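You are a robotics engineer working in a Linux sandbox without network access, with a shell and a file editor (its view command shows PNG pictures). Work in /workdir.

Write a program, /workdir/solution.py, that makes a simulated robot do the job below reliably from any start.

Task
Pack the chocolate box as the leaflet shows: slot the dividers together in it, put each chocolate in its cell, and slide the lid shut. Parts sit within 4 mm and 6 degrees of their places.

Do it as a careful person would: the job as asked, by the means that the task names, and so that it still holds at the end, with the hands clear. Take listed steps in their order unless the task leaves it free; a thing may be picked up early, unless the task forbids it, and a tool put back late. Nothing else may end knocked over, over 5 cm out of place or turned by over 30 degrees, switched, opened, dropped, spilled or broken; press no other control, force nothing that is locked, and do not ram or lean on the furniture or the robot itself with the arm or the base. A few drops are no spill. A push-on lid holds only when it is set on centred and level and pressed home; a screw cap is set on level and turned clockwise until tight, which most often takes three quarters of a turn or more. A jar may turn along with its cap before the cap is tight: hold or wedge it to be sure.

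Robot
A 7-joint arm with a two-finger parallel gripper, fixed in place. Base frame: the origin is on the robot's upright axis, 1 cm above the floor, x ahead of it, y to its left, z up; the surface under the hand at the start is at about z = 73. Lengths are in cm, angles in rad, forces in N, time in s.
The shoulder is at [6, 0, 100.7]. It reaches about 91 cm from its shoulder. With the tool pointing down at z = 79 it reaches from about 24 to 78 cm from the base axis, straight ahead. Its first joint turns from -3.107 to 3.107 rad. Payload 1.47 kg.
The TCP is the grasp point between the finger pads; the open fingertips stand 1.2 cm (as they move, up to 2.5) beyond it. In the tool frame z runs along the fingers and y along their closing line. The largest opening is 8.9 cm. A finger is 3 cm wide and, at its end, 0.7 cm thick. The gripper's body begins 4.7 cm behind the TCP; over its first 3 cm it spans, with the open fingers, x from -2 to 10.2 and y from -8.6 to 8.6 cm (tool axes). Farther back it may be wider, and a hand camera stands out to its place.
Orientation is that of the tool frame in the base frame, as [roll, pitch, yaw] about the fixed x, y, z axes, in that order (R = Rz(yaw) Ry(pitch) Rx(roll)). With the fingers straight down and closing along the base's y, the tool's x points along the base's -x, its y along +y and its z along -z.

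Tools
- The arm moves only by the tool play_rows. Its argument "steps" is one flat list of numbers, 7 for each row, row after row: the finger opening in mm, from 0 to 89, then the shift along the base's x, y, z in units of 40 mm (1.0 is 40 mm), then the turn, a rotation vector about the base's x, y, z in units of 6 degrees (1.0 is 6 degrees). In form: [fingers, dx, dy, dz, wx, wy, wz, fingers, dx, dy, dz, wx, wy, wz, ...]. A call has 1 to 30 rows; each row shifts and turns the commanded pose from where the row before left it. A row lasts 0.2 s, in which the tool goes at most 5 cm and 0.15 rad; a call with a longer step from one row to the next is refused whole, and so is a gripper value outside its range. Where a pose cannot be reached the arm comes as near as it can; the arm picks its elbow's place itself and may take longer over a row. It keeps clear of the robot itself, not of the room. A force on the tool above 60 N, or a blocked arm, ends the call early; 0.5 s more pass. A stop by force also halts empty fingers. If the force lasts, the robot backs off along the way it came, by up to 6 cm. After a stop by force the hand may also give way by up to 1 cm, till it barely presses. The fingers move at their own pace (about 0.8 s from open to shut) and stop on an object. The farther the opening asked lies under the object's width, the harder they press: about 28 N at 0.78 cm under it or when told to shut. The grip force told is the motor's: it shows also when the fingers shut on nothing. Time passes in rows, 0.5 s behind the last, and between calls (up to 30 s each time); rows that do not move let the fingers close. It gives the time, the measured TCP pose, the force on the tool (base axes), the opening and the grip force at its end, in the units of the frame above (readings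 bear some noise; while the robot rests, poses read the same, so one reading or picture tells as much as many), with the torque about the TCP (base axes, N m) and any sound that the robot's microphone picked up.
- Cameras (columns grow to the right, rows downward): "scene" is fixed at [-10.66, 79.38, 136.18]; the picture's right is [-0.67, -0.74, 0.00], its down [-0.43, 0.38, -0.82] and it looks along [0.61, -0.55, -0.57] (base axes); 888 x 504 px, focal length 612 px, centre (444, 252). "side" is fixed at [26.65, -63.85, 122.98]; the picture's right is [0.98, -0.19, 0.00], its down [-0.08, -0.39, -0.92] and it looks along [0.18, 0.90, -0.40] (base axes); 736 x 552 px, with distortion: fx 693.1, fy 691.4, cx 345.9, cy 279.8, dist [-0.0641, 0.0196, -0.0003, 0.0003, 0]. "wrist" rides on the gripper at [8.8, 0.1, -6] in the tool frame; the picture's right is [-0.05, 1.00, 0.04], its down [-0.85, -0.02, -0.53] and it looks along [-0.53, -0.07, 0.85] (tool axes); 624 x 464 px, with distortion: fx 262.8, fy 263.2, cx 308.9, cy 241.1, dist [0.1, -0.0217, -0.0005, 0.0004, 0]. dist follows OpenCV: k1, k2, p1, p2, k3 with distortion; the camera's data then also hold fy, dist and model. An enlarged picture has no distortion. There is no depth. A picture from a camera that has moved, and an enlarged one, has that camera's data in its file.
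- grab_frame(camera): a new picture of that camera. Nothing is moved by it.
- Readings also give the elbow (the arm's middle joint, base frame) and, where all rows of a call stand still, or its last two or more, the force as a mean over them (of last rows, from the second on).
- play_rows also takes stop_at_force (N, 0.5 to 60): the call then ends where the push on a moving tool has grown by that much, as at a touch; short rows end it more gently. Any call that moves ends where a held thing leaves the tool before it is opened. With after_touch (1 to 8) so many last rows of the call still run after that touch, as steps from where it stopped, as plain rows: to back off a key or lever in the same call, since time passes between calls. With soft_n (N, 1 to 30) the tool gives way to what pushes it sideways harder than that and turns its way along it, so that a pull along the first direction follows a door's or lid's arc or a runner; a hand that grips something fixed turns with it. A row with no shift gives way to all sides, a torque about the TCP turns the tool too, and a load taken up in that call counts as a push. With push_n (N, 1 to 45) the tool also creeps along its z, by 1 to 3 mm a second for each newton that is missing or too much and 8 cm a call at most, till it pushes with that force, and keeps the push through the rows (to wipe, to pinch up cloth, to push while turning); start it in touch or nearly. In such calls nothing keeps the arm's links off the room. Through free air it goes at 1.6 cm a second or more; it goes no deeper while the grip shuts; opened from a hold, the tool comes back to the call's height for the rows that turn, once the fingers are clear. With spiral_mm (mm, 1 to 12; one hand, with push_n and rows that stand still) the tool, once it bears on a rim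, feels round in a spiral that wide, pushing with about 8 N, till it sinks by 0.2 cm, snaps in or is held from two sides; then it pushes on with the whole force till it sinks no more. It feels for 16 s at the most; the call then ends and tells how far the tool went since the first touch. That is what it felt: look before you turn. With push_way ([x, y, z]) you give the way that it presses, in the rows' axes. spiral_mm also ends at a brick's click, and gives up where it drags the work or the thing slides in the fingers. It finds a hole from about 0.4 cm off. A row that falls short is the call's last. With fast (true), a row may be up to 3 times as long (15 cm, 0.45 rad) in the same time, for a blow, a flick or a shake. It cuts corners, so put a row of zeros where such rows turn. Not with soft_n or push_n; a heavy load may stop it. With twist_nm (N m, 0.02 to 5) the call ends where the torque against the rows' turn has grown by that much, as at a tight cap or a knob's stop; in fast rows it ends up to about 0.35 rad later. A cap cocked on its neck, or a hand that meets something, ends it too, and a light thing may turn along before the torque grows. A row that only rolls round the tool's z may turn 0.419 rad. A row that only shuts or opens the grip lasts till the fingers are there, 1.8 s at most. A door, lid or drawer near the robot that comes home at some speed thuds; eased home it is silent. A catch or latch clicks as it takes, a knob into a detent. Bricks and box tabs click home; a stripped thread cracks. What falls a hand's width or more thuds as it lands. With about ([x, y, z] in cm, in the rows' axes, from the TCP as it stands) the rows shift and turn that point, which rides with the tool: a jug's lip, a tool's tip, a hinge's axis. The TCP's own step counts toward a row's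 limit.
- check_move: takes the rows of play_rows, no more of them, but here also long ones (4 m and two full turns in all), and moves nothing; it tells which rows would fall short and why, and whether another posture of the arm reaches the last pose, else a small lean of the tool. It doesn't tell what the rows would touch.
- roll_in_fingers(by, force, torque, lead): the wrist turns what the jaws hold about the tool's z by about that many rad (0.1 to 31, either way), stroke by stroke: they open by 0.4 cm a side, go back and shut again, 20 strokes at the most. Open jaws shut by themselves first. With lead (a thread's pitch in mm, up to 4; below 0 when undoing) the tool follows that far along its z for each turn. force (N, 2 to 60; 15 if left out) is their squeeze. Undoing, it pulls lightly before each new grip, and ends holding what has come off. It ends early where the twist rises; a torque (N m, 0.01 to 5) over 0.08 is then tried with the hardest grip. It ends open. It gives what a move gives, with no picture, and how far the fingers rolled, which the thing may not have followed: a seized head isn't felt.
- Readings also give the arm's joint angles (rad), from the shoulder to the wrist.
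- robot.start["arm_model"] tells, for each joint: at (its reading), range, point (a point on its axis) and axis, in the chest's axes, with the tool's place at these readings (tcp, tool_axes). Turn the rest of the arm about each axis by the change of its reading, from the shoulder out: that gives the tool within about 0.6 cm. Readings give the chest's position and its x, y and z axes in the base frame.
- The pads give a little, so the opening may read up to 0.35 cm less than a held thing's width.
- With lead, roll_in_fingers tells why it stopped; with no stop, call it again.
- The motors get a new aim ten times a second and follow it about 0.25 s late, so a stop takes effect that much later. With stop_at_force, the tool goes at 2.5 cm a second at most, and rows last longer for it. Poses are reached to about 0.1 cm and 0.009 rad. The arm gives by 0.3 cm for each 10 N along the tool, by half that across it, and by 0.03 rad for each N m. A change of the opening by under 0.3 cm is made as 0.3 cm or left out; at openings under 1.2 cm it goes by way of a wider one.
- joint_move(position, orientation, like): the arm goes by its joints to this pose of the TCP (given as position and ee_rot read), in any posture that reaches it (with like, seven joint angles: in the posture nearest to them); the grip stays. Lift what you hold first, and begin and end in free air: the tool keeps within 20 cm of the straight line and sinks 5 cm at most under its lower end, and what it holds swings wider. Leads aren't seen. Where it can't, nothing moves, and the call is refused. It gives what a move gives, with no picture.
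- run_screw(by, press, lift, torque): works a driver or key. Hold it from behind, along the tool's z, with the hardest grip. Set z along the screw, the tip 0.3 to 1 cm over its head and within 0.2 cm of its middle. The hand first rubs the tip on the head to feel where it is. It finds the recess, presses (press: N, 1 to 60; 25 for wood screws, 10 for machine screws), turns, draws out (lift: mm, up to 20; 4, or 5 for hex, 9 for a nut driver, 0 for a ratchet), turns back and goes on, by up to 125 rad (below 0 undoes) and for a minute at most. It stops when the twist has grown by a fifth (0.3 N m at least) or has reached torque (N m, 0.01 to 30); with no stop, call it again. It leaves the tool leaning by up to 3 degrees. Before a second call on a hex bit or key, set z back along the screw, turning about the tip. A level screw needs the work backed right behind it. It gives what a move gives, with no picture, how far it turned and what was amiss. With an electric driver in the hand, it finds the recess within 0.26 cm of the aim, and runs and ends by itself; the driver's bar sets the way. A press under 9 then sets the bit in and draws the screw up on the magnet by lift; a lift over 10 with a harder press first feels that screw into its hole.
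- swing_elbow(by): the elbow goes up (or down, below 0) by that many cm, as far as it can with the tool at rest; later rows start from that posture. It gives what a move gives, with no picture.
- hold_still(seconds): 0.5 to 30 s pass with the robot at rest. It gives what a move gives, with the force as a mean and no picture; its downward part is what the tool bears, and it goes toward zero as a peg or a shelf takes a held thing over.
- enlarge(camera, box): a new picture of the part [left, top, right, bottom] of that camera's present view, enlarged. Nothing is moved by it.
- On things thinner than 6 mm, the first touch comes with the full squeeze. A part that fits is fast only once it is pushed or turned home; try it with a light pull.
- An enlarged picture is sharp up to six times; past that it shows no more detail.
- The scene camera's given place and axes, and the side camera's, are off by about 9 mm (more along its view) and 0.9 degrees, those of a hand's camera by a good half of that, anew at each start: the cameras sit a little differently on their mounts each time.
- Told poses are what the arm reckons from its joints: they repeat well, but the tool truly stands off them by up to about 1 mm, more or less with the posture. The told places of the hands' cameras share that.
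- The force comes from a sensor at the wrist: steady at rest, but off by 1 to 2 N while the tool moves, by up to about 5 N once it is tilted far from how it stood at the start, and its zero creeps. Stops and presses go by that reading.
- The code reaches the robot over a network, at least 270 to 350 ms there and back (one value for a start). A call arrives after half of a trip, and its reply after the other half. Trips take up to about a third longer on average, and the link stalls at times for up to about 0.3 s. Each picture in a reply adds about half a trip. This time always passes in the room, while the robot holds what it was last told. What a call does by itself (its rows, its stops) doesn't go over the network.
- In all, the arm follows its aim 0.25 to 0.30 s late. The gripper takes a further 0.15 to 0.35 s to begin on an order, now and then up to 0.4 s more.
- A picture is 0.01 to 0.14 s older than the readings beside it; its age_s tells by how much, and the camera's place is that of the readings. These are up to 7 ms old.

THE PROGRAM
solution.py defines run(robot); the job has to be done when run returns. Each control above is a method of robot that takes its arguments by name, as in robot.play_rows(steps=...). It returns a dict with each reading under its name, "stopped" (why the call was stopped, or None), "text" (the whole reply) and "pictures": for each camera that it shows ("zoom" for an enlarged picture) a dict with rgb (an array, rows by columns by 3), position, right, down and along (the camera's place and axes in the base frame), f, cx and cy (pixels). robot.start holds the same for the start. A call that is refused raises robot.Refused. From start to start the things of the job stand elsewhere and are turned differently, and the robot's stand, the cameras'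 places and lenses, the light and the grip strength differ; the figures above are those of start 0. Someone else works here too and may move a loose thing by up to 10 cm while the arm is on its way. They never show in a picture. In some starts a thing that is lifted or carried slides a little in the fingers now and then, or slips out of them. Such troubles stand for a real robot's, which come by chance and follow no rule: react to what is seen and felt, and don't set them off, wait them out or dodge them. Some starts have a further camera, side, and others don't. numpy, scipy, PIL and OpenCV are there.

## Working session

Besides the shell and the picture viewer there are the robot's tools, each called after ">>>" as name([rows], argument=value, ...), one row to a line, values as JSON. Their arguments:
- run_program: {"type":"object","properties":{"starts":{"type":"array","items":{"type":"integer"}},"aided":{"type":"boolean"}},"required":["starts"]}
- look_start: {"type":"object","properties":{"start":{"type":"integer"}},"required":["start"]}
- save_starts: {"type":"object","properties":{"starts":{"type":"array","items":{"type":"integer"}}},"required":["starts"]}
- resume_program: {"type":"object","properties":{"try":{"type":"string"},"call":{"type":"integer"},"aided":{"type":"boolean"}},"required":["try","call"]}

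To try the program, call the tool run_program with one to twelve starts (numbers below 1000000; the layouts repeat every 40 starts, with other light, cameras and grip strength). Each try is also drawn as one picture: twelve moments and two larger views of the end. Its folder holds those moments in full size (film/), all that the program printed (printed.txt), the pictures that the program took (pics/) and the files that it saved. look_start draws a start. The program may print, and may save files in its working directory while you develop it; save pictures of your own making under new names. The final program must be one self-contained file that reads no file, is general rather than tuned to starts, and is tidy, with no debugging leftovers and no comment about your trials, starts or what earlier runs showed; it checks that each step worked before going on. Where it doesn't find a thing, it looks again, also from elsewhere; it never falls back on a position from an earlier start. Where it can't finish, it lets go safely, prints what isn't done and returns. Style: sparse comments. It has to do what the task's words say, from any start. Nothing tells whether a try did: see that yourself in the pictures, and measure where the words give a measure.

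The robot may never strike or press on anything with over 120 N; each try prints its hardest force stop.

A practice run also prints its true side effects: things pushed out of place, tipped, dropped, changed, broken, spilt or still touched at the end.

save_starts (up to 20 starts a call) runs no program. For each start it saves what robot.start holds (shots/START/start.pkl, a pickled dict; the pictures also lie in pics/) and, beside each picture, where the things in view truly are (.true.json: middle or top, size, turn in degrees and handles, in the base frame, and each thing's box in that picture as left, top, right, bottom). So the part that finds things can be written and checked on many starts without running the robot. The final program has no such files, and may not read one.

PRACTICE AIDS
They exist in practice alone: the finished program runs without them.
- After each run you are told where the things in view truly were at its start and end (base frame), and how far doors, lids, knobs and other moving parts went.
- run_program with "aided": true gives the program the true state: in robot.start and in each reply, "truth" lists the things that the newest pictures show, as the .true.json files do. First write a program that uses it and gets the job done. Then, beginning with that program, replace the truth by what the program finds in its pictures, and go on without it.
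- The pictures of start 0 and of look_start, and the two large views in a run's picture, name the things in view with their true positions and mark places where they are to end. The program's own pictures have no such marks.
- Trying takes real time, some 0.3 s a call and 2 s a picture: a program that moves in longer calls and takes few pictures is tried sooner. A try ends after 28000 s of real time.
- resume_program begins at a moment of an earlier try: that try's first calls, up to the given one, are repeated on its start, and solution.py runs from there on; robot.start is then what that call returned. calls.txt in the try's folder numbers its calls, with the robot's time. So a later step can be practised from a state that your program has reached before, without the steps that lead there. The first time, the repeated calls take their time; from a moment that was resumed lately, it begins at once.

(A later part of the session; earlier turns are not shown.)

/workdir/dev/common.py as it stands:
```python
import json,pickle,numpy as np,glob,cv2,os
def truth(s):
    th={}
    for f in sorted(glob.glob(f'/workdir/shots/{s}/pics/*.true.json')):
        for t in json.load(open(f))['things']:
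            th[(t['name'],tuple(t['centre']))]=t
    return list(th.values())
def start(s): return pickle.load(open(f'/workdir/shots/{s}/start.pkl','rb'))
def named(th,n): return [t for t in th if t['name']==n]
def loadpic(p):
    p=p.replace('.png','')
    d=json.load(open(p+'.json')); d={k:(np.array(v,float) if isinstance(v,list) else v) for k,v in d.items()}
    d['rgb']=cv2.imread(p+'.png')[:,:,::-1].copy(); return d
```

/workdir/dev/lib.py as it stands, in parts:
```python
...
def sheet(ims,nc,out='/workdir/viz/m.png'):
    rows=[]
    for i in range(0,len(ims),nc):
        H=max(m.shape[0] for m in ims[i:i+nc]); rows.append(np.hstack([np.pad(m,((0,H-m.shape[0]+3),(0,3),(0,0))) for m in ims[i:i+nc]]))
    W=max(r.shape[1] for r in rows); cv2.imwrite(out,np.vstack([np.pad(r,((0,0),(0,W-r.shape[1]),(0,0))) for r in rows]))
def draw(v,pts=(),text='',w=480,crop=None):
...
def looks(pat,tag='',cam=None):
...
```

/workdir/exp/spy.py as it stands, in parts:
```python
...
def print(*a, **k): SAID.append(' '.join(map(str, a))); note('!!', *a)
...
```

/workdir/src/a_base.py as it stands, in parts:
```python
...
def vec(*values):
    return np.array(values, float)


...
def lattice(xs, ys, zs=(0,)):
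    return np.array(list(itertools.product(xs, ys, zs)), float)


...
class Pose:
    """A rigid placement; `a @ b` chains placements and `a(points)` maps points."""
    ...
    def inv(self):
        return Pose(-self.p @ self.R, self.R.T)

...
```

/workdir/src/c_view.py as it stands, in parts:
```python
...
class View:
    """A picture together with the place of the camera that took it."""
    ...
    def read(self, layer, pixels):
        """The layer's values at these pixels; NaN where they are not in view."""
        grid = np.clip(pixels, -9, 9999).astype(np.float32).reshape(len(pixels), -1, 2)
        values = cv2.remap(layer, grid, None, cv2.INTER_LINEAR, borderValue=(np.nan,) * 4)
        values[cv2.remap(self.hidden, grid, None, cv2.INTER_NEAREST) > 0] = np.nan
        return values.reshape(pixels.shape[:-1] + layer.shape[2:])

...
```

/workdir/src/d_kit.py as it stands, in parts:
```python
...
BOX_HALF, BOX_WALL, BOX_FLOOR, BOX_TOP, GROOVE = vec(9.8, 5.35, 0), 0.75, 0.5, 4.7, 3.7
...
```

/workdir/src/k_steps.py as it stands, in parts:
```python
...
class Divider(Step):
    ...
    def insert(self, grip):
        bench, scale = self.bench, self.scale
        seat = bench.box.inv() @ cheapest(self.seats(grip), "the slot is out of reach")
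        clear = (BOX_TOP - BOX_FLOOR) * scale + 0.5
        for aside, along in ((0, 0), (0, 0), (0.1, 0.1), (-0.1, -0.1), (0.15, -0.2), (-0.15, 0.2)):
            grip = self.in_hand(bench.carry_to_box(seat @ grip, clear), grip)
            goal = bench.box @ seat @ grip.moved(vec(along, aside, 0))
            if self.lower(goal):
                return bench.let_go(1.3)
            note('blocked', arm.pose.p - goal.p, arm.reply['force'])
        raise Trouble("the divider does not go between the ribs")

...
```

```bash
cd /workdir && sed -i "s/note('blocked', arm.pose.p - goal.p, arm.reply\['force'\])/note('blocked', self.arm.pose.p - goal.p, self.arm.reply['force'])/" src/k_steps.py; python -m pyflakes solution.py 2>/dev/null | head; grep -n -B3 -A3 '!!' runs/049_start149/notes.txt | cut -c1-150 | head -50; echo; grep -n -B4 -A3 '!!' runs/049_start157/notes.txt | cut -c1-150; tail -12 runs/049_start155/notes.txt | cut -c1-150; cat runs/048_start155/printed.txt; awk '$2>760 && $2<1100' runs/048_start155/calls.txt | awk '{printf "%s:%s:%s ", $1, int($2), substr($4,1,1)}'; cat dev/mkresume.py exp/rest.py exp/lidonly.py
```

```text
141-#406 tip 0.03 0.90
142-#408 tip error 0.08
143-#414 shoved 0.94 [-1.58 0.003 0.000] -0.16
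144:#414 !! lid blocked 0.000 -0.08
145-#417 shoved 1.00 [0.02 -0.001 0.000] 0.001
146-#418 lid in hand 1 2 0.96 [0.09 -0.09 -0.47] [0.004 -0.017 0.012]
147-#419 aligned scene 0.99 [-0.07 -0.02 0.015]
--
156-#436 tip 0.04 1.50
157-#438 tip error 0.12
158-#445 shoved 0.99 [-1.61 0.02 0.000] 0.005
159:#445 !! lid blocked -0.10 -0.11
160-#448 shoved 1.00 [0.001 -0.002 0.000] 0.008
161-#449 lid in hand 1 2 0.97 [0.08 -0.03 0.23] [0.006 0.016 -0.000]
162-#450 aligned scene 1.00 [-0.16 0.10 0.03]
--
172-#471 tip -0.08 3.10
173-#473 tip error 0.07
174-#482 shoved 0.98 [-1.50 0.007 0.000] -0.21
175:#482 !! lid blocked 0.12 -0.003
176-#485 shoved 1.00 [0.008 -0.000 0.000] -0.007
177:#485 !! The lid: the lid does not enter the grooves.
178-#485 at [25.20 60.13 81.23] 848.20 None
179-#495 box 1.00 [0.04 -0.016 0.013]
180-#495 lid at 0.000 0.12
--
200-#541 tip 0.03 1.90
201-#543 tip error 0.12
202-#550 shoved 0.98 [-1.63 -0.002 0.000] -0.06
203:#550 !! lid blocked 0.000 -0.13
204-#553 shoved 0.99 [-0.005 0.000 0.000] -0.006
205-#554 lid in hand 1 2 0.93 [0.06 0.03 -0.06] [0.005 0.007 0.016]
206-#555 aligned scene 0.99 [-0.09 0.04 0.05]
207-#556 aligned side 1.00 [-0.08 -0.03 0.05]
208-#556 lid in hand 2 2 0.94 [-0.08 -0.12 -0.10] [-0.006 0.001 0.001]
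209:#560 !! The lid: the part slipped out of the fingers.
210-#560 at [22.13 58.18 81.33] 992.10 stopped in row 3: the held thing left the tool; the commanded pose is now the measured one
211-#565 box 1.00 [-0.005 -0.009 -0.008]
212-#565 lid at 0.010 14.70
--
235-#633 pushed [-0.70 0.50 -0.60] None
236-#637 box 1.00 [0.63 -0.70 -0.03]
237-#637 lid at 0.96 -0.07
238:#637 !! The box is packed and its lid is shut.

80-#226 Chocolate 3 (gold) 1.00 True [0.22 0.12 0.000]
81-#232 sweets 5
82-#234 hover 1.00 [-0.05 -0.04 0.000] 0.000
83-#237 took 2.31 2.59 11.00 [-0.03 0.04 0.03]
84:#238 !! Chocolate 4 (dark): the part slipped out of the fingers.
85-#238 at [52.51 16.08 79.82] 467.80 stopped in row 3: the held thing left the tool; the commanded pose is now the measured one
86-#242 box 1.00 [0.018 0.014 -0.006]
87-#242 Chocolate 4 (dark) 0.21 False [0.40 -0.92 -0.002]
--
101-#289 box 1.00 [-0.05 -0.03 0.018]
102-#289 Chocolate 5 (gold) 1.00 True [-0.21 0.25 0.000]
103-#294 sweets 3
104-#296 hover 0.07 [-0.52 -0.68 0.000] 0.000
105:#296 !! Chocolate 6 (dark): the chocolate is no longer where it was.
106-#296 at [31.49 22.77 82.32] 585.50 None
107-#299 box 1.00 [-0.001 -0.002 -0.001]
108-#299 Chocolate 6 (dark) 0.24 False [0.57 0.67 0.002]
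--
151-#431 lid at 1.00 9.73
152-#439 pushed [-1.20 -0.70 0.80] None
153-#443 box 1.00 [0.69 0.69 0.02]
154-#443 lid at 1.00 0.04
155:#443 !! The box is packed and its lid is shut.
#112 gap [-0.03 0.020 0.001] [-0.20 -0.50 2.90]
#116 box 0.99 [-0.04 -0.015 0.014]
#116 Short divider 1 1.00 0.04 0.013
#120 dividers 2 []
#120 grip [2.09 0.000 1.34] 0.000 0 1.30
#122 hover 1.00
#124 took 0.29 0.28 18.20 [-0.03 -0.011 0.03]
#128 box 0.99 [-0.001 -0.001 0.002]
#129 aligned scene 0.97 [0.12 -0.28 -0.03]
#130 aligned side 0.94 [-0.41 -0.51 0.06]
#130 in hand 0.94 [-0.10 0.016 -0.001] [-0.000 0.002 0.002]
#134 !! Not done from this step on. Short divider 2: name 'arm' is not defined.
The lid: the lid does not enter the grooves.
The lid: it did not work after several attempts.
The lid: it did not work after several attempts.
The lid: it did not work after several attempts.
The lid: it did not work after several attempts.
The lid: it did not work after several attempts.
The lid: it did not work after several attempts.
Not done from this step on. The lid: it did not work after several attempts.
404:760:p 405:761:p 406:763:p 407:764:h 408:767:p 409:767:e 410:767:e 411:769:h 412:772:p 413:772:e 414:773:e 415:773:e 416:774:e 417:776:p 418:777:p 419:778:e 420:778:e 421:781:p 422:782:p 423:784:p 424:785:p 425:787:p 426:788:p 427:789:e 428:789:e 429:791:p 430:792:p 431:794:p 432:795:p 433:797:p 434:797:e 435:798:e 436:799:p 437:801:p 438:802:h 439:804:p 440:805:h 441:807:p 442:808:h 443:809:p 444:811:p 445:812:p 446:814:p 447:815:p 448:817:p 449:818:h 450:821:p 451:822:p 452:824:h 453:825:p 454:826:h 455:828:p 456:829:h 457:831:p 458:832:e 459:832:e 460:834:p 461:836:p 462:837:p 463:839:p 464:840:p 465:842:p 466:842:e 467:843:e 468:844:p 469:846:p 470:847:p 471:849:p 472:850:p 473:852:p 474:852:e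 475:852:e 476:854:p 477:856:p 478:857:h 479:859:p 480:860:h 481:861:p 482:863:h 483:864:p 484:866:h 485:867:p 486:869:p 487:870:p 488:872:p 489:873:p 490:875:p 491:876:p 492:878:p 493:879:h 494:882:p 495:883:p 496:884:h 497:886:p 498:887:h 499:889:p 500:890:h 501:892:p 502:894:p 503:901:p 504:902:p 505:905:p 506:907:p 507:909:p 508:913:p 509:913:e 510:918:p 511:918:e 512:921:p 513:921:e 514:926:p 515:927:g 516:928:p 517:931:p 518:933:p 519:936:p 520:943:p 521:945:p 522:945:g 523:945:e 524:946:e 525:948:p 526:950:p 527:951:p 528:952:p 529:954:p 530:955:p 531:956:g 532:956:e 533:957:e 534:959:p 535:960:p 536:961:p 537:963:p 538:964:p 539:965:g 540:965:e 541:966:e 542:968:p 543:969:p 544:971:p 545:971:g 546:971:e 547:972:e 548:974:p 549:975:p 550:977:h 551:978:p 552:980:h 553:981:p 554:983:h 555:984:p 556:985:p 557:987:p 558:988:p 559:990:p 560:991:p 561:993:p 562:994:p 563:996:h 564:998:p 565:999:p 566:1001:h 567:1002:p 568:1004:h 569:1005:p 570:1007:h 571:1009:p 572:1009:g 573:1010:e 574:1010:e 575:1012:p 576:1012:g 577:1013:e 578:1013:e 579:1015:p 580:1017:p 581:1018:h 582:1020:p 583:1021:h 584:1023:p 585:1024:h 586:1025:p 587:1027:p 588:1029:p 589:1030:p 590:1032:h 591:1034:p 592:1034:e 593:1036:h 594:1038:p 595:1038:e 596:1040:h 597:1042:p 598:1043:e 599:1044:p 600:1046:p 601:1049:p 602:1050:e 603:1053:p 604:1054:s 605:1055:e 606:1058:p 607:1058:e 608:1063:p 609:1064:s 610:1064:g 611:1071:p 612:1071:e 613:1076:p 614:1076:g 615:1078:p 616:1080:p 617:1081:p 618:1084:p 619:1085:p 620:1087:p 621:1089:p 622:1093:p 623:1094:e 624:1097:p 625:1097:e import sys,pickle,numpy as np
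# usage: mkresume.py run:call ... -> exp/state.py
def plain(v):
    if isinstance(v,np.ndarray): return v.tolist()
    if isinstance(v,(list,tuple)): return [plain(u) for u in v]
    if isinstance(v,dict): return {k:plain(u) for k,u in v.items()}
    return float(v) if isinstance(v,np.floating) else str(v) if isinstance(v,np.str_) else v
st=pickle.load(open('/workdir/shots/0/start.pkl','rb')); S=[]
for a in sys.argv[1:]:
    run,call=a.split(':'); call=int(call); d='/workdir/runs/'+run
    K=pickle.load(open(d+'/looks.pkl','rb')); C=pickle.load(open(d+'/calls.pkl','rb'))
    k=[k for k in K if k['call']>call][0]
    S.append(plain(dict(at=C[call-1]['position'],**{n:k[n] for n in ('box','scale','table','kinds','fix','leaflet')})))
open('/workdir/exp/state.py','w').write('''

STATES = %r
def resumed(robot):
    S = min(STATES, key=lambda s: norm(np.subtract(s['at'], robot.start['position'])))
    pics = {n: robot.grab_frame(camera=n)['pictures'][n] for n in S['fix']}
    robot.start = dict(robot.start, pictures=pics, arm_model=dict(point=%r))
    b = Bench(robot); b.box = Pose(*S['box']); b.scale = S['scale']; b.arm.table = S['table']; b.kinds = S['kinds']; b.station = b.box.p
    b.eyes.correction = {n: Pose(*p) for n, p in S['fix'].items()}; b.arm.leaflet = Pose(*S['leaflet'][0]), np.array(S['leaflet'][1])
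    b.arm.asked = b.arm.opening
    return b
'''%(S,plain(st['arm_model']['point'])))


def run(robot):
    bench = resumed(robot); stock, platter = DividerStock(bench), Platter(bench)
    steps = [Lid(bench)]
    if robot.start['time'] < 600:
        stock.spot = vec(22, 55, 76)
        steps = [Divider(bench, stock, SHORT, -4.6)] + [Chocolate(bench, platter, i) for i in range(8)] + steps
    else:
        steps[0].done()
    for step in steps: step.run()
    print('all done'); bench.put_back()


def run(robot):
    bench = Bench(robot)
    try:
        bench.survey(); bench.read_leaflet(); bench.measure_box()
        Lid.tries = 6; Lid(bench).run()
        print('LID OK')
    except Trouble as t: print('FAILED', t)
    bench.put_back()
```

```bash
cd /workdir/dev && export OMP_NUM_THREADS=1 OPENBLAS_NUM_THREADS=1 && grep -n -E 'calibration' ../runs/049_start149/notes.txt; sed -n 118,236p ../runs/049_start149/notes.txt | grep -v aligned | cut -c1-130; cat t_feed.py
```

```text
1:#23 calibration 0.97 19.22 [41.53 34.09 73.94] 126.41 [0.13 0.19 0.83]
2:#25 recalibration 0.97 19.22 [41.53 34.09 73.94] [0.13 0.19 0.83]
#353 Chocolate 8 (white) 1.00 True [-0.11 -0.16 0.000]
#357 lid 1.00
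#357 lid grip 1.18 0.000 0 6.30
#359 hover 0.98
#362 took 1.40 1.18 27.50 [-0.005 -0.02 -0.03]
#368 lid in hand 1 2 1.00 [0.06 -0.22 -0.20] [-0.009 -0.010 0.011]
#370 lid in hand 2 2 0.99 [-0.12 0.10 0.04] [0.001 0.000 -0.004]
#377 lid in hand 1 2 1.00 [0.14 -0.004 0.03] [0.001 0.003 -0.000]
#379 lid in hand 2 2 0.99 [-0.14 0.03 -0.05] [-0.001 -0.002 -0.000]
#386 lid in hand 1 2 1.00 [0.14 -0.07 -0.10] [0.001 -0.006 0.003]
#388 lid in hand 2 2 0.99 [-0.14 0.05 0.06] [-0.003 0.001 -0.003]
#395 lid in hand 1 2 1.00 [0.13 -0.09 -0.05] [0.003 -0.002 0.003]
#397 lid in hand 2 2 0.99 [-0.12 0.09 0.06] [-0.000 0.003 -0.004]
#402 tip 0.44 -0.30
#404 tip 0.06 0.000
#406 tip 0.03 0.90
#408 tip error 0.08
#414 shoved 0.94 [-1.58 0.003 0.000] -0.16
#414 !! lid blocked 0.000 -0.08
#417 shoved 1.00 [0.02 -0.001 0.000] 0.001
#418 lid in hand 1 2 0.96 [0.09 -0.09 -0.47] [0.004 -0.017 0.012]
#420 lid in hand 2 2 0.96 [-0.10 0.09 0.07] [-0.001 0.004 -0.008]
#425 lid in hand 1 2 0.97 [0.13 -0.04 0.06] [-0.002 0.009 0.000]
#427 lid in hand 2 2 0.99 [-0.07 0.04 -0.05] [0.001 -0.000 -0.003]
#432 tip 0.25 0.10
#434 tip 0.19 0.10
#436 tip 0.04 1.50
#438 tip error 0.12
#445 shoved 0.99 [-1.61 0.02 0.000] 0.005
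#445 !! lid blocked -0.10 -0.11
#448 shoved 1.00 [0.001 -0.002 0.000] 0.008
#449 lid in hand 1 2 0.97 [0.08 -0.03 0.23] [0.006 0.016 -0.000]
#451 lid in hand 2 2 1.00 [-0.08 0.03 -0.07] [-0.006 -0.005 -0.000]
#458 lid in hand 1 2 0.90 [0.06 0.06 0.14] [0.013 0.012 -0.003]
#460 lid in hand 2 2 0.99 [-0.05 -0.08 -0.19] [-0.013 -0.011 0.004]
#465 tip 0.37 0.40
#467 tip 0.04 -0.10
#469 tip 0.02 0.40
#471 tip -0.08 3.10
#473 tip error 0.07
#482 shoved 0.98 [-1.50 0.007 0.000] -0.21
#482 !! lid blocked 0.12 -0.003
#485 shoved 1.00 [0.008 -0.000 0.000] -0.007
#485 !! The lid: the lid does not enter the grooves.
#485 at [25.20 60.13 81.23] 848.20 None
#495 box 1.00 [0.04 -0.016 0.013]
#495 lid at 0.000 0.12
#499 lid 1.00
#504 box 0.99 [-0.016 -0.005 0.03]
#504 moving box [-1.98 4.00 -0.03] 10.04 0.70
#506 box 1.00 [-0.001 0.06 -0.012]
#508 took 0.79 0.74 28.00 [0.03 -0.04 0.013]
#515 box 0.98 [0.02 -0.005 0.02]
#515 lid grip 1.18 5.00 0 6.24
#517 hover 0.93
#519 took 1.40 1.18 27.90 [-0.10 0.011 -0.05]
#525 lid in hand 1 2 0.91 [-0.04 0.09 -0.33] [0.011 0.001 -0.005]
#527 lid in hand 2 2 0.99 [-0.09 -0.19 -0.28] [-0.02 -0.012 0.005]
#530 lid in hand 1 2 0.88 [0.09 0.16 0.17] [0.010 0.012 -0.009]
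#532 lid in hand 2 2 0.97 [-0.06 -0.15 -0.18] [-0.012 -0.011 0.007]
#537 tip 0.34 0.000
#539 tip 0.10 -0.10
#541 tip 0.03 1.90
#543 tip error 0.12
#550 shoved 0.98 [-1.63 -0.002 0.000] -0.06
#550 !! lid blocked 0.000 -0.13
#553 shoved 0.99 [-0.005 0.000 0.000] -0.006
#554 lid in hand 1 2 0.93 [0.06 0.03 -0.06] [0.005 0.007 0.016]
#556 lid in hand 2 2 0.94 [-0.08 -0.12 -0.10] [-0.006 0.001 0.001]
#560 !! The lid: the part slipped out of the fingers.
#560 at [22.13 58.18 81.33] 992.10 stopped in row 3: the held thing left the tool; the commanded pose is now the measured one
#565 box 1.00 [-0.005 -0.009 -0.008]
#565 lid at 0.010 14.70
#569 lid 0.97
#569 lid grip 1.18 5.00 0 0.94
#571 hover 0.93
#574 took 1.40 1.18 28.20 [0.03 -0.016 0.03]
#578 lid in hand 1 2 1.00 [-0.07 -0.005 -0.22] [0.019 -0.013 0.001]
#580 lid in hand 2 2 1.00 [0.012 0.010 -0.03] [-0.012 0.002 0.001]
#587 lid in hand 1 2 1.00 [0.011 0.002 0.04] [0.013 -0.000 0.000]
#589 lid in hand 2 2 1.00 [-0.03 0.02 -0.03] [-0.013 0.000 0.001]
#594 tip 0.29 0.20
#596 tip 0.18 0.000
#598 tip -0.05 1.30
#600 tip error 0.014
#609 shoved 0.90 [0.02 0.004 0.000] 0.05
#613 shoved 0.95 [-0.02 -0.002 0.000] -0.015
#617 shoved 0.93 [-0.011 -0.012 0.000] -0.03
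#621 shoved 0.91 [-0.012 -0.009 0.000] 0.09
#625 box 1.00 [0.03 0.015 0.004]
#625 lid at 1.00 10.40
#633 pushed [-0.70 0.50 -0.60] None
#637 box 1.00 [0.63 -0.70 -0.03]
from lib import *
for d in sorted(sum([glob.glob('/workdir/runs/%s*'%p) for p in sys.argv[1].split(',')],[])):
    C=pickle.load(open(d+'/calls.pkl','rb')); K=pickle.load(open(d+'/looks.pkl','rb'))
    N={int(x.split()[0][1:]):x for x in open(d+'/notes.txt') if ' shoved ' in x}
    out=[]
    for i,x in list(N.items())[:int(sys.argv[2])]:
        k=[k for k in K if k['call']==i][0]; box=Pose(*k['box']); j=i-1
        while C[j]['name']!='play_rows': j-=1
        t=[t for t in C[i-1].get('truth',[]) if 'sliding' in t['name']]
        out.append('%s F%s T%s'%(x.split('[')[1].split()[0],(vec(*C[j]['force'])@box.R*10).round().astype(int),(vec(*C[j]['torque'])@box.R*100).round().astype(int)))
    print(d.split('/')[-1],' | '.join(out))
```

```bash
cd /workdir/dev && export OMP_NUM_THREADS=1 OPENBLAS_NUM_THREADS=1 && cat > t_blk.py <<'E'
from lib import *
ims=[]
calls=[int(c) for c in sys.argv[2].split(',')]
for l in looks(sys.argv[1]):
    if l.call in calls:
        s=l.scale; back=float(sys.argv[3]) if len(sys.argv)>3 else 0
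        ims.append(draw(l.view,[],'%d %s'%(l.call,l.cam),520,l.box(lattice((6.5-back,13-back),(-6.5,6.5),(2.5,5.5)))) if l.cam!='wrist' else draw(l.view,[],l.call,520))
sheet(ims,3)
E
python t_blk.py 049_start149 395,396,397,413,414,444,445,481,482 0.7
```

```text
(no output)
```

View /workdir/viz/m.png

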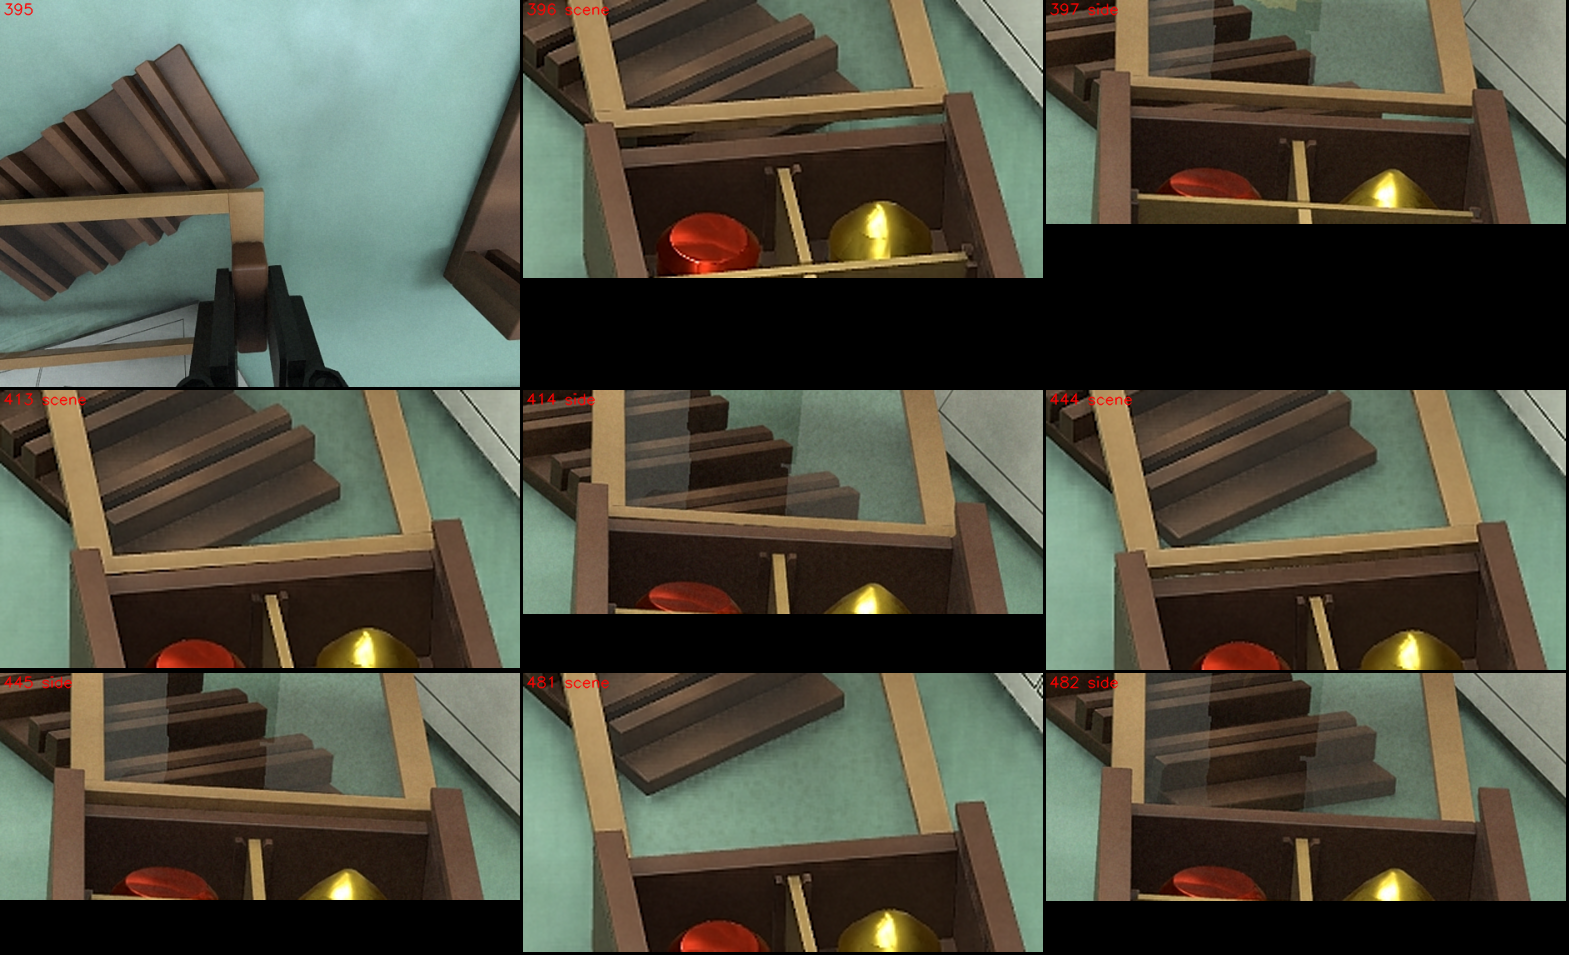

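```bash
cd /workdir/dev && export OMP_NUM_THREADS=1 OPENBLAS_NUM_THREADS=1 && cat > t_blk2.py <<'E'
from lib import *
run=sys.argv[1]; a,b=int(sys.argv[2]),int(sys.argv[3])
C=pickle.load(open('/workdir/runs/%s/calls.pkl'%run,'rb'))
Ls={l.call:l for l in looks(run,'Lid')}
box=None; grip=None
for i in range(a,b+1):
    c=C[i-1]; tool=Pose(c['position'],Rotation.from_euler('xyz',c['ee_rot']).as_matrix())
    if i in Ls: l=Ls[i]; box=l.box; s=l.scale
    if box is None: continue
    t=box.inv()@tool
    if grip is None: tipl=t.inv()(vec(t.p[0]-18*s,0,(GROOVE+.4)*s)); grip=1
    line='%d %s tool %s tip %s F %s T %s'%(i,c['name'][:4],t.p.round(2),t(tipl).round(2),(vec(*c['force'])@box.R).round(1),(vec(*c['torque'])@box.R).round(2))
    tr=[x for x in c.get('truth',[]) if 'sliding' in x['name']]
    if i in Ls and tr and Ls[i].cam=='side': print(line,'lid',box.inv()(tr[0]['centre']).round(2),{k:v for k,v in tr[0].items() if k in('tilt','size')})
    elif c['name']=='play_rows': print(line)
print(tr)
E
python t_blk2.py 049_start149 395 485 | cut -c1-170
```

```text
Traceback (most recent call last):
  File "/workdir/dev/t_blk2.py", line 7, in <module>
    c=C[i-1]; tool=Pose(c['position'],Rotation.from_euler('xyz',c['ee_rot']).as_matrix())
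                        ~^^^^^^^^^^^^
KeyError: 'position'
```

```bash
cd /workdir/dev && export OMP_NUM_THREADS=1 OPENBLAS_NUM_THREADS=1 && sed -i "s/    c=C\[i-1\]; tool/    c=dict([x for x in C[:i] if 'position' in x][-1],**C[i-1]); tool/" t_blk2.py && python t_blk2.py 049_start149 395 485 | sed 's/  */ /g' | cut -c1-170
```

```text
397 enla tool [27.86 -0.06 6.74] tip [10.21 -0. 4.02] F [ 0.5 1. -1.2] T [-0.12 0.02 0. ] lid [19.28 -0.03 4.57] {'size': [18.5, 9.6, 2.0], 'tilt': 1}
398 play tool [28. 0.01 8.38] tip [10.36 -0.07 5.62] F [ 0.2 0.9 -1.1] T [-0.1 -0.04 0.01]
399 play tool [26.07 -0.03 8.31] tip [8.43 0.03 5.55] F [ 0.3 0.9 -0.7] T [-0.1 -0.04 0.01]
401 play tool [26.11 -0.04 8.08] tip [ 8.45 -0.12 5.45] F [ 0.4 0.6 -0.8] T [-0.07 -0.01 0.01]
403 play tool [26.1 -0.04 7.86] tip [8.46 0.05 5.07] F [ 0.4 1. -0.6] T [-0.13 0.04 0. ]
405 play tool [26.11 -0.04 7.72] tip [ 8.46 -0.08 5.05] F [0.1 1.2 0.5] T [-0.14 0.15 -0.05]
407 play tool [26.09 0.04 8.28] tip [8.45 0.15 5.47] F [ 0.2 0.6 -0.9] T [-0.06 -0.03 0. ]
408 play tool [27.93 -0.07 8.36] tip [10.28 -0.13 5.66] F [ 0.1 0.7 -1. ] T [-0.07 -0.06 0.01]
409 play tool [27.94 -0. 6.77] tip [10.29 -0.03 4.05] F [ 0.2 0.8 -1.2] T [-0.1 -0.04 0.01]
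410 play tool [27.91 0.02 6.74] tip [10.25 0.07 4.07] F [ 0.2 1.1 -0.9] T [-0.17 -0.04 0.01]
412 play tool [25.89 -0.09 6.79] tip [ 8.23 -0.04 4.12] F [ 0.8 0.7 -0.8] T [-0.08 -0.01 -0.01]
414 enla tool [25.89 -0.09 6.79] tip [ 8.23 -0.04 4.12] F [ 0.8 0.7 -0.8] T [-0.08 -0.01 -0.01] lid [17.42 -0.02 4.27] {'size': [18.5, 9.6, 2.0], 'tilt': 1}
415 play tool [28.43 -0.12 6.79] tip [10.77 -0.04 4.12] F [ 0.1 0.7 -1. ] T [-0.08 -0.04 0.01]
417 enla tool [30.01 -0.04 6.79] tip [12.35 -0.01 4.12] F [ 0.1 0.7 -1. ] T [-0.08 -0.04 0.01] lid [21.44 -0.04 4.27] {'size': [18.5, 9.6, 2.0], 'tilt': 1}
420 enla tool [29.98 -0.04 6.79] tip [12.33 -0. 4.12] F [ 0.1 0.7 -1. ] T [-0.08 -0.04 0.01] lid [21.42 -0.04 4.27] {'size': [18.5, 9.6, 2.0], 'tilt': 1}
421 play tool [27.95 -0.05 6.86] tip [10.25 -0.06 4.53] F [ 0.4 0.8 -0.8] T [-0.11 -0.01 0.01]
422 play tool [27.94 -0.07 6.78] tip [10.26 0.06 4.27] F [ 0.2 0.8 -0.8] T [-0.1 -0.02 0. ]
423 play tool [27.97 -0.07 6.9 ] tip [10.29 -0.08 4.44] F [ 0.4 1. -0.8] T [-0.13 -0.02 0.01]
424 play tool [28.01 -0.09 6.87] tip [10.33 -0.01 4.41] F [ 0.5 0.7 -0.8] T [-0.09 0.02 0.01]
427 enla tool [28.01 -0.09 6.87] tip [10.33 -0.01 4.41] F [ 0.5 0.7 -0.8] T [-0.09 0.02 0.01] lid [19.42 -0.04 4.47] {'size': [18.5, 9.6, 2.0], 'tilt': 1}
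428 play tool [27.82 -0.06 8.72] tip [10.14 0.02 6.26] F [ 0.1 0.8 -1.1] T [-0.1 -0.05 0.01]
429 play tool [26.12 -0.03 8.63] tip [ 8.46 -0.1 6. ] F [ 0.3 0.6 -0.9] T [-0.07 -0.02 0.01]
431 play tool [26.12 -0.06 8.36] tip [ 8.46 -0.13 5.73] F [ 0.2 0.6 -0.6] T [-0.08 -0.04 0.01]
433 play tool [26.08 -0.05 8.12] tip [8.4 0.03 5.63] F [ 0.6 0.8 -0.9] T [-0.1 0.01 0.01]
435 play tool [26.11 0.02 8.04] tip [8.43 0.09 5.57] F [0.4 0.9 0.2] T [-0.14 0.16 -0.02]
437 play tool [26.07 -0.05 8.62] tip [ 8.42 -0.01 5.92] F [ 0.4 0.4 -0.8] T [-0.04 -0.01 0.01]
438 play tool [27.87 0.01 8.68] tip [10.2 -0.06 6.1 ] F [ 0.4 0.6 -0.9] T [-0.06 -0. 0.01]
439 play tool [27.99 -0.08 7. ] tip [10.31 -0.04 4.53] F [ 0.5 0.9 -0.8] T [-0.11 0.02 0. ]
440 play tool [27.91 -0.11 7.01] tip [10.21 -0.03 4.63] F [ 0.3 0.6 -1. ] T [-0.09 -0.02 0.01]
441 play tool [27.9 -0.03 6.96] tip [10.21 -0.04 4.47] F [ 0.3 0.8 -0.8] T [-0.1 -0.02 0.01]
443 play tool [25.87 -0.01 6.95] tip [ 8.19 -0.03 4.46] F [ 0.3 0.4 -1.1] T [-0.05 -0.06 0. ]
445 enla tool [25.87 -0.01 6.95] tip [ 8.19 -0.03 4.46] F [ 0.3 0.4 -1.1] T [-0.05 -0.06 0. ] lid [17.34 0.01 4.47] {'size': [18.5, 9.6, 2.0], 'tilt': 1}
446 play tool [28.31 0.01 6.99] tip [10.63 -0. 4.5 ] F [ 0.1 0.8 -1. ] T [-0.1 -0.05 0. ]
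448 enla tool [29.92 -0.01 6.99] tip [12.24 -0.02 4.5 ] F [ 0.1 0.8 -1. ] T [-0.1 -0.05 0. ] lid [21.37 0.05 4.57] {'size': [18.5, 9.6, 2.0], 'tilt': 1}
451 enla tool [29.92 -0.01 6.99] tip [12.24 -0.02 4.5 ] F [ 0.1 0.8 -1. ] T [-0.1 -0.05 0. ] lid [21.36 0.05 4.57] {'size': [18.5, 9.6, 2.0], 'tilt': 1}
452 play tool [28. -0. 7.2] tip [10.33 -0.01 4.6 ] F [ 0.4 0.7 -0.9] T [-0.08 -0.01 0.01]
453 play tool [27.77 -0.07 7.3 ] tip [10.12 0.01 4.63] F [ 0.3 0.7 -1.1] T [-0.09 -0.03 0.01]
454 play tool [27.91 0. 7.26] tip [10.24 -0.08 4.68] F [ 0.1 0.3 -1. ] T [-0.03 -0.04 0. ]
455 play tool [27.92 -0.12 7.24] tip [10.26 -0.12 4.61] F [ 0.2 0.3 -1. ] T [-0.02 -0.03 0.01]
456 play tool [27.92 0.02 7.21] tip [10.27 0.07 4.51] F [ 0.3 0.3 -1.1] T [-0.03 -0.01 0.01]
457 play tool [27.89 -0.04 7.29] tip [10.23 0.05 4.68] F [ 0.2 0.4 -1.2] T [-0.04 -0.03 0.01]
460 enla tool [27.89 -0.04 7.29] tip [10.23 0.05 4.68] F [ 0.2 0.4 -1.2] T [-0.04 -0.03 0.01] lid [19.36 0.05 4.77] {'size': [18.5, 9.6, 2.0], 'tilt': 1}
461 play tool [27.83 -0.04 8.74] tip [10.16 -0.12 6.14] F [ 0.3 0.6 -1. ] T [-0.08 -0.02 0. ]
462 play tool [26.11 -0.05 8.8 ] tip [ 8.47 -0.01 6.01] F [ 0.6 0.4 -1.2] T [-0.06 0.02 0. ]
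464 play tool [26.12 0.01 8.52] tip [8.46 0.04 5.89] F [ 0.2 0.6 -1.1] T [-0.07 -0.03 0.01]
466 play tool [26.03 -0.07 8.26] tip [ 8.38 -0.17 5.56] F [ 0.4 0.5 -1.3] T [-0.06 -0.02 0.01]
468 play tool [26.11 0.02 8.09] tip [8.43 0.08 5.55] F [ 0.4 0.6 -0.9] T [-0.05 0.04 0. ]
470 play tool [26.13 0.02 7.97] tip [8.44 0.08 5.5 ] F [1.2 0.4 2. ] T [ 0.05 0.44 -0.02]
472 play tool [26.04 -0.01 8.7 ] tip [8.44 0.02 5.69] F [ 0.2 0.5 -1. ] T [-0.05 -0.03 0. ]
473 play tool [27.87 -0.03 8.78] tip [10.2 -0.03 6.2 ] F [ 0.4 0.8 -1.4] T [-0.1 -0.01 0.01]
474 play tool [27.97 -0.02 7.3 ] tip [10.3 0.02 4.7 ] F [ 0.2 0.7 -1.1] T [-0.09 -0.03 0. ]
475 play tool [27.79 -0.08 7.25] tip [10.11 -0.1 4.71] F [ 0.2 0.2 -0.6] T [-0.02 -0.02 0.01]
476 play tool [27.92 0.01 7.42] tip [10.25 0.04 4.84] F [ 0.3 0.7 -1.3] T [-0.07 -0.01 0.01]
477 play tool [27.97 -0.05 7.31] tip [10.32 -0.12 4.64] F [ 0.2 0.5 -1.1] T [-0.05 -0.04 0. ]
478 play tool [27.87 -0.05 7.29] tip [10.21 0. 4.71] F [ 0.3 0.7 -1.1] T [-0.08 -0.01 0. ]
480 play tool [25.88 -0.01 7.34] tip [8.22 0.07 4.74] F [ 1.1 0.7 -1. ] T [-0.07 -0.03 -0.02]
482 enla tool [25.88 -0.01 7.34] tip [8.22 0.07 4.74] F [ 1.1 0.7 -1. ] T [-0.07 -0.03 -0.02] lid [17.36 0.04 3.87] {'size': [18.5, 9.6, 2.0], 'tilt': 2}
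483 play tool [28.41 -0.08 7.3 ] tip [10.74 -0.05 4.7 ] F [ 0.3 0.8 -1.1] T [-0.09 -0.02 0.01]
485 enla tool [29.91 0.02 7.3 ] tip [12.25 -0.01 4.7 ] F [ 0.3 0.8 -1.1] T [-0.09 -0.02 0.01] lid [21.39 -0.02 3.87] {'size': [18.5, 9.6, 2.0], 'tilt': 2}
[{'name': 'sliding lid', 'centre': [30.3, 53.3, 77.8], 'size': [18.5, 9.6, 2.0], 'yaw': 126.0, 'tilt': 2, 'foot_top_z': [76.4, 79.2]}]
```

```bash
cd /workdir/dev && export OMP_NUM_THREADS=1 OPENBLAS_NUM_THREADS=1 && cat > t_pics.py <<'E'
from lib import *
# pictures of a plain run by call number
d='/workdir/runs/'+sys.argv[1]; want=[int(c) for c in sys.argv[2].split(',')]
calls=[int(x.split()[0]) for x in open(d+'/calls.txt') if x.split()[3] in('enlarge','grab_frame')]
P=sorted(glob.glob(d+'/pics/*.png'),key=lambda p:int(os.path.basename(p).split('_')[0]))[-len(calls):]
w=int(sys.argv[3]) if len(sys.argv)>3 else 390
sheet([draw(View(loadpic(p)),[],c,w) for c,p in zip(calls,P) if c in want],1570//w)
E
python t_pics.py 048_start155 458,473,474,500,509,576,577,578,592,595,598,602,605,607,610,612,614,623,625; python t_lidstat.py 033,034,035,036,037,038,039,040,041,042 2>&1 | tail -40 | cut -c1-150
```

```text
(no output)
```

View /workdir/viz/m.png

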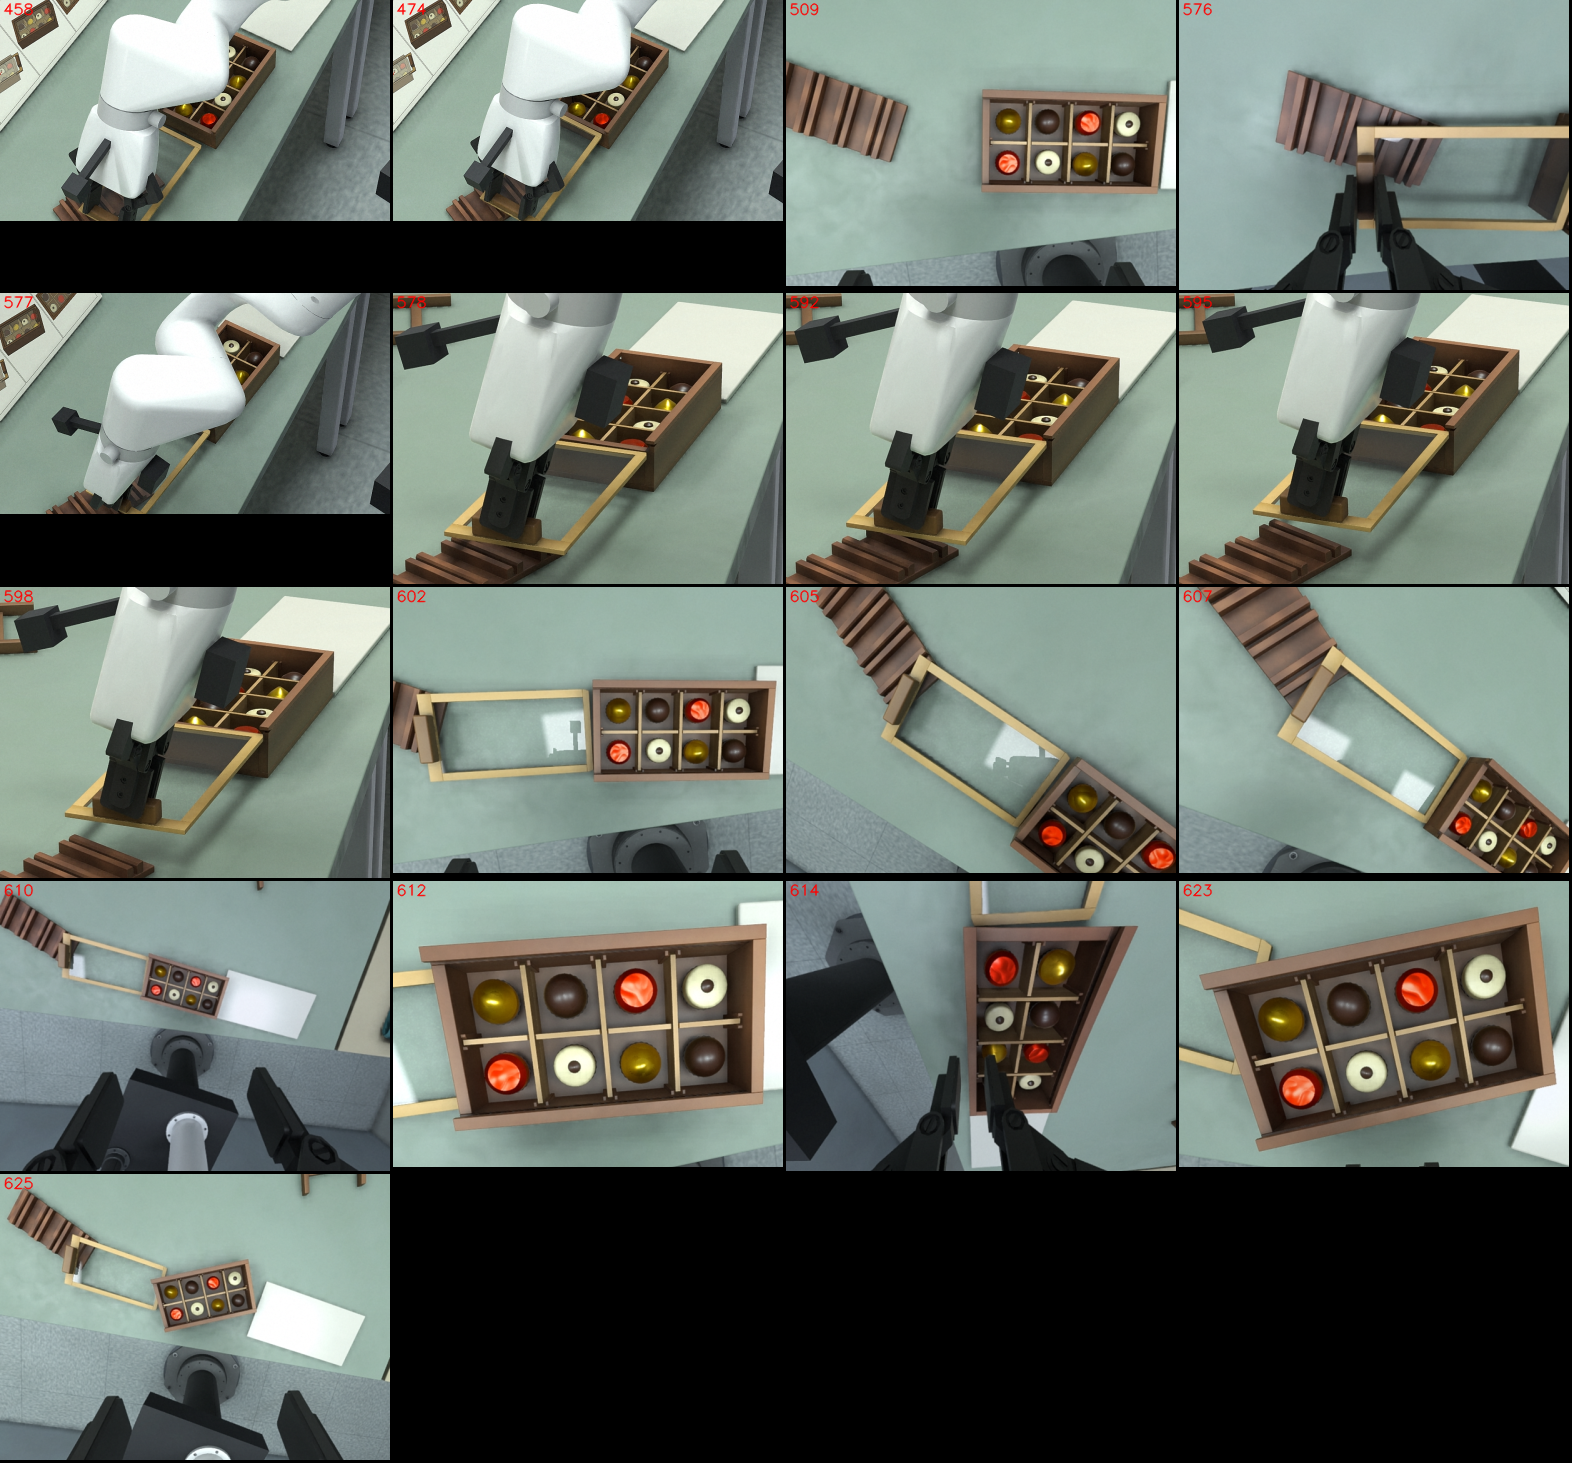

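```bash
cd /workdir/dev && export OMP_NUM_THREADS=1 OPENBLAS_NUM_THREADS=1 && python - <<'E'
import pickle,glob,re
C=pickle.load(open('/workdir/runs/049_start149/calls.pkl','rb'))
print(' '.join('%d:%.2f'%(i+1,c['opening']) for i,c in enumerate(C) if 360<i<486 and c['name']=='play_rows'))
for d in sorted(glob.glob('/workdir/runs/0[234]*/notes.txt')):
    L=open(d).read().split('\n'); o=[]
    for i,x in enumerate(L):
        if 'tip error' in x:
            nxt=' '.join(L[i+1:i+5]); o.append(x.split()[-1]+('X' if 'blocked' in nxt else '')+('f' if 'lifted' in nxt else ''))
    if o: print(d.split('/')[3].replace('_start',':'),','.join(o),end=' | ')
E
```

```text
362:1.40 363:1.40 364:1.37 365:1.37 367:1.37 371:1.37 372:1.37 373:1.37 374:1.37 375:1.37 376:1.37 380:1.37 381:1.37 382:1.37 383:1.37 384:1.37 385:1.37 389:1.37 390:1.37 391:1.37 392:1.37 393:1.37 394:1.37 398:1.37 399:1.37 401:1.37 403:1.37 405:1.37 407:1.37 408:1.37 409:1.37 410:1.37 412:1.37 415:1.37 421:1.37 422:1.37 423:1.37 424:1.37 428:1.37 429:1.37 431:1.37 433:1.37 435:1.37 437:1.37 438:1.37 439:1.37 440:1.37 441:1.37 443:1.37 446:1.37 452:1.37 453:1.37 454:1.37 455:1.37 456:1.37 457:1.37 461:1.37 462:1.37 464:1.37 466:1.37 468:1.37 470:1.37 472:1.37 473:1.40 474:1.40 475:1.40 476:1.40 477:1.40 478:1.40 480:1.40 483:1.40 486:1.40
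031:15 0.44X,0.22 | 031:20 -0.15X,0.011 | 031:24 0.07 | 031:33 0.22 | 032:15 0.15 | 032:20 0.013 | 032:25 0.11 | 032:27 0.11 | 032:34 0.06 | 032:37 0.011 | 032:38 0.07 | 032:39 0.15 | 038:40 0.62 | 038:41 0.11 | 038:43 0.05X,0.016X,0.03 | 038:44 0.13 | 038:46 0.11 | 038:47 0.11 | 038:48 0.05 | 038:49 0.09 | 038:50 0.51 | 038:53 0.11 | 042:3 0.010 | 042:54 0.09 | 042:55 0.06f | 042:57 -0.47 | 042:58 0.03 | 042:59 0.08 | 042:60 0.13 | 042:61 0.13 | 042:63 0.07 | 042:64 0.14 | 042:65 0.03 | 047:56 0.02 | 049:149 0.08X,0.12X,0.07X,0.12X,0.014 | 049:150 0.04 | 049:157 0.10 | 
```

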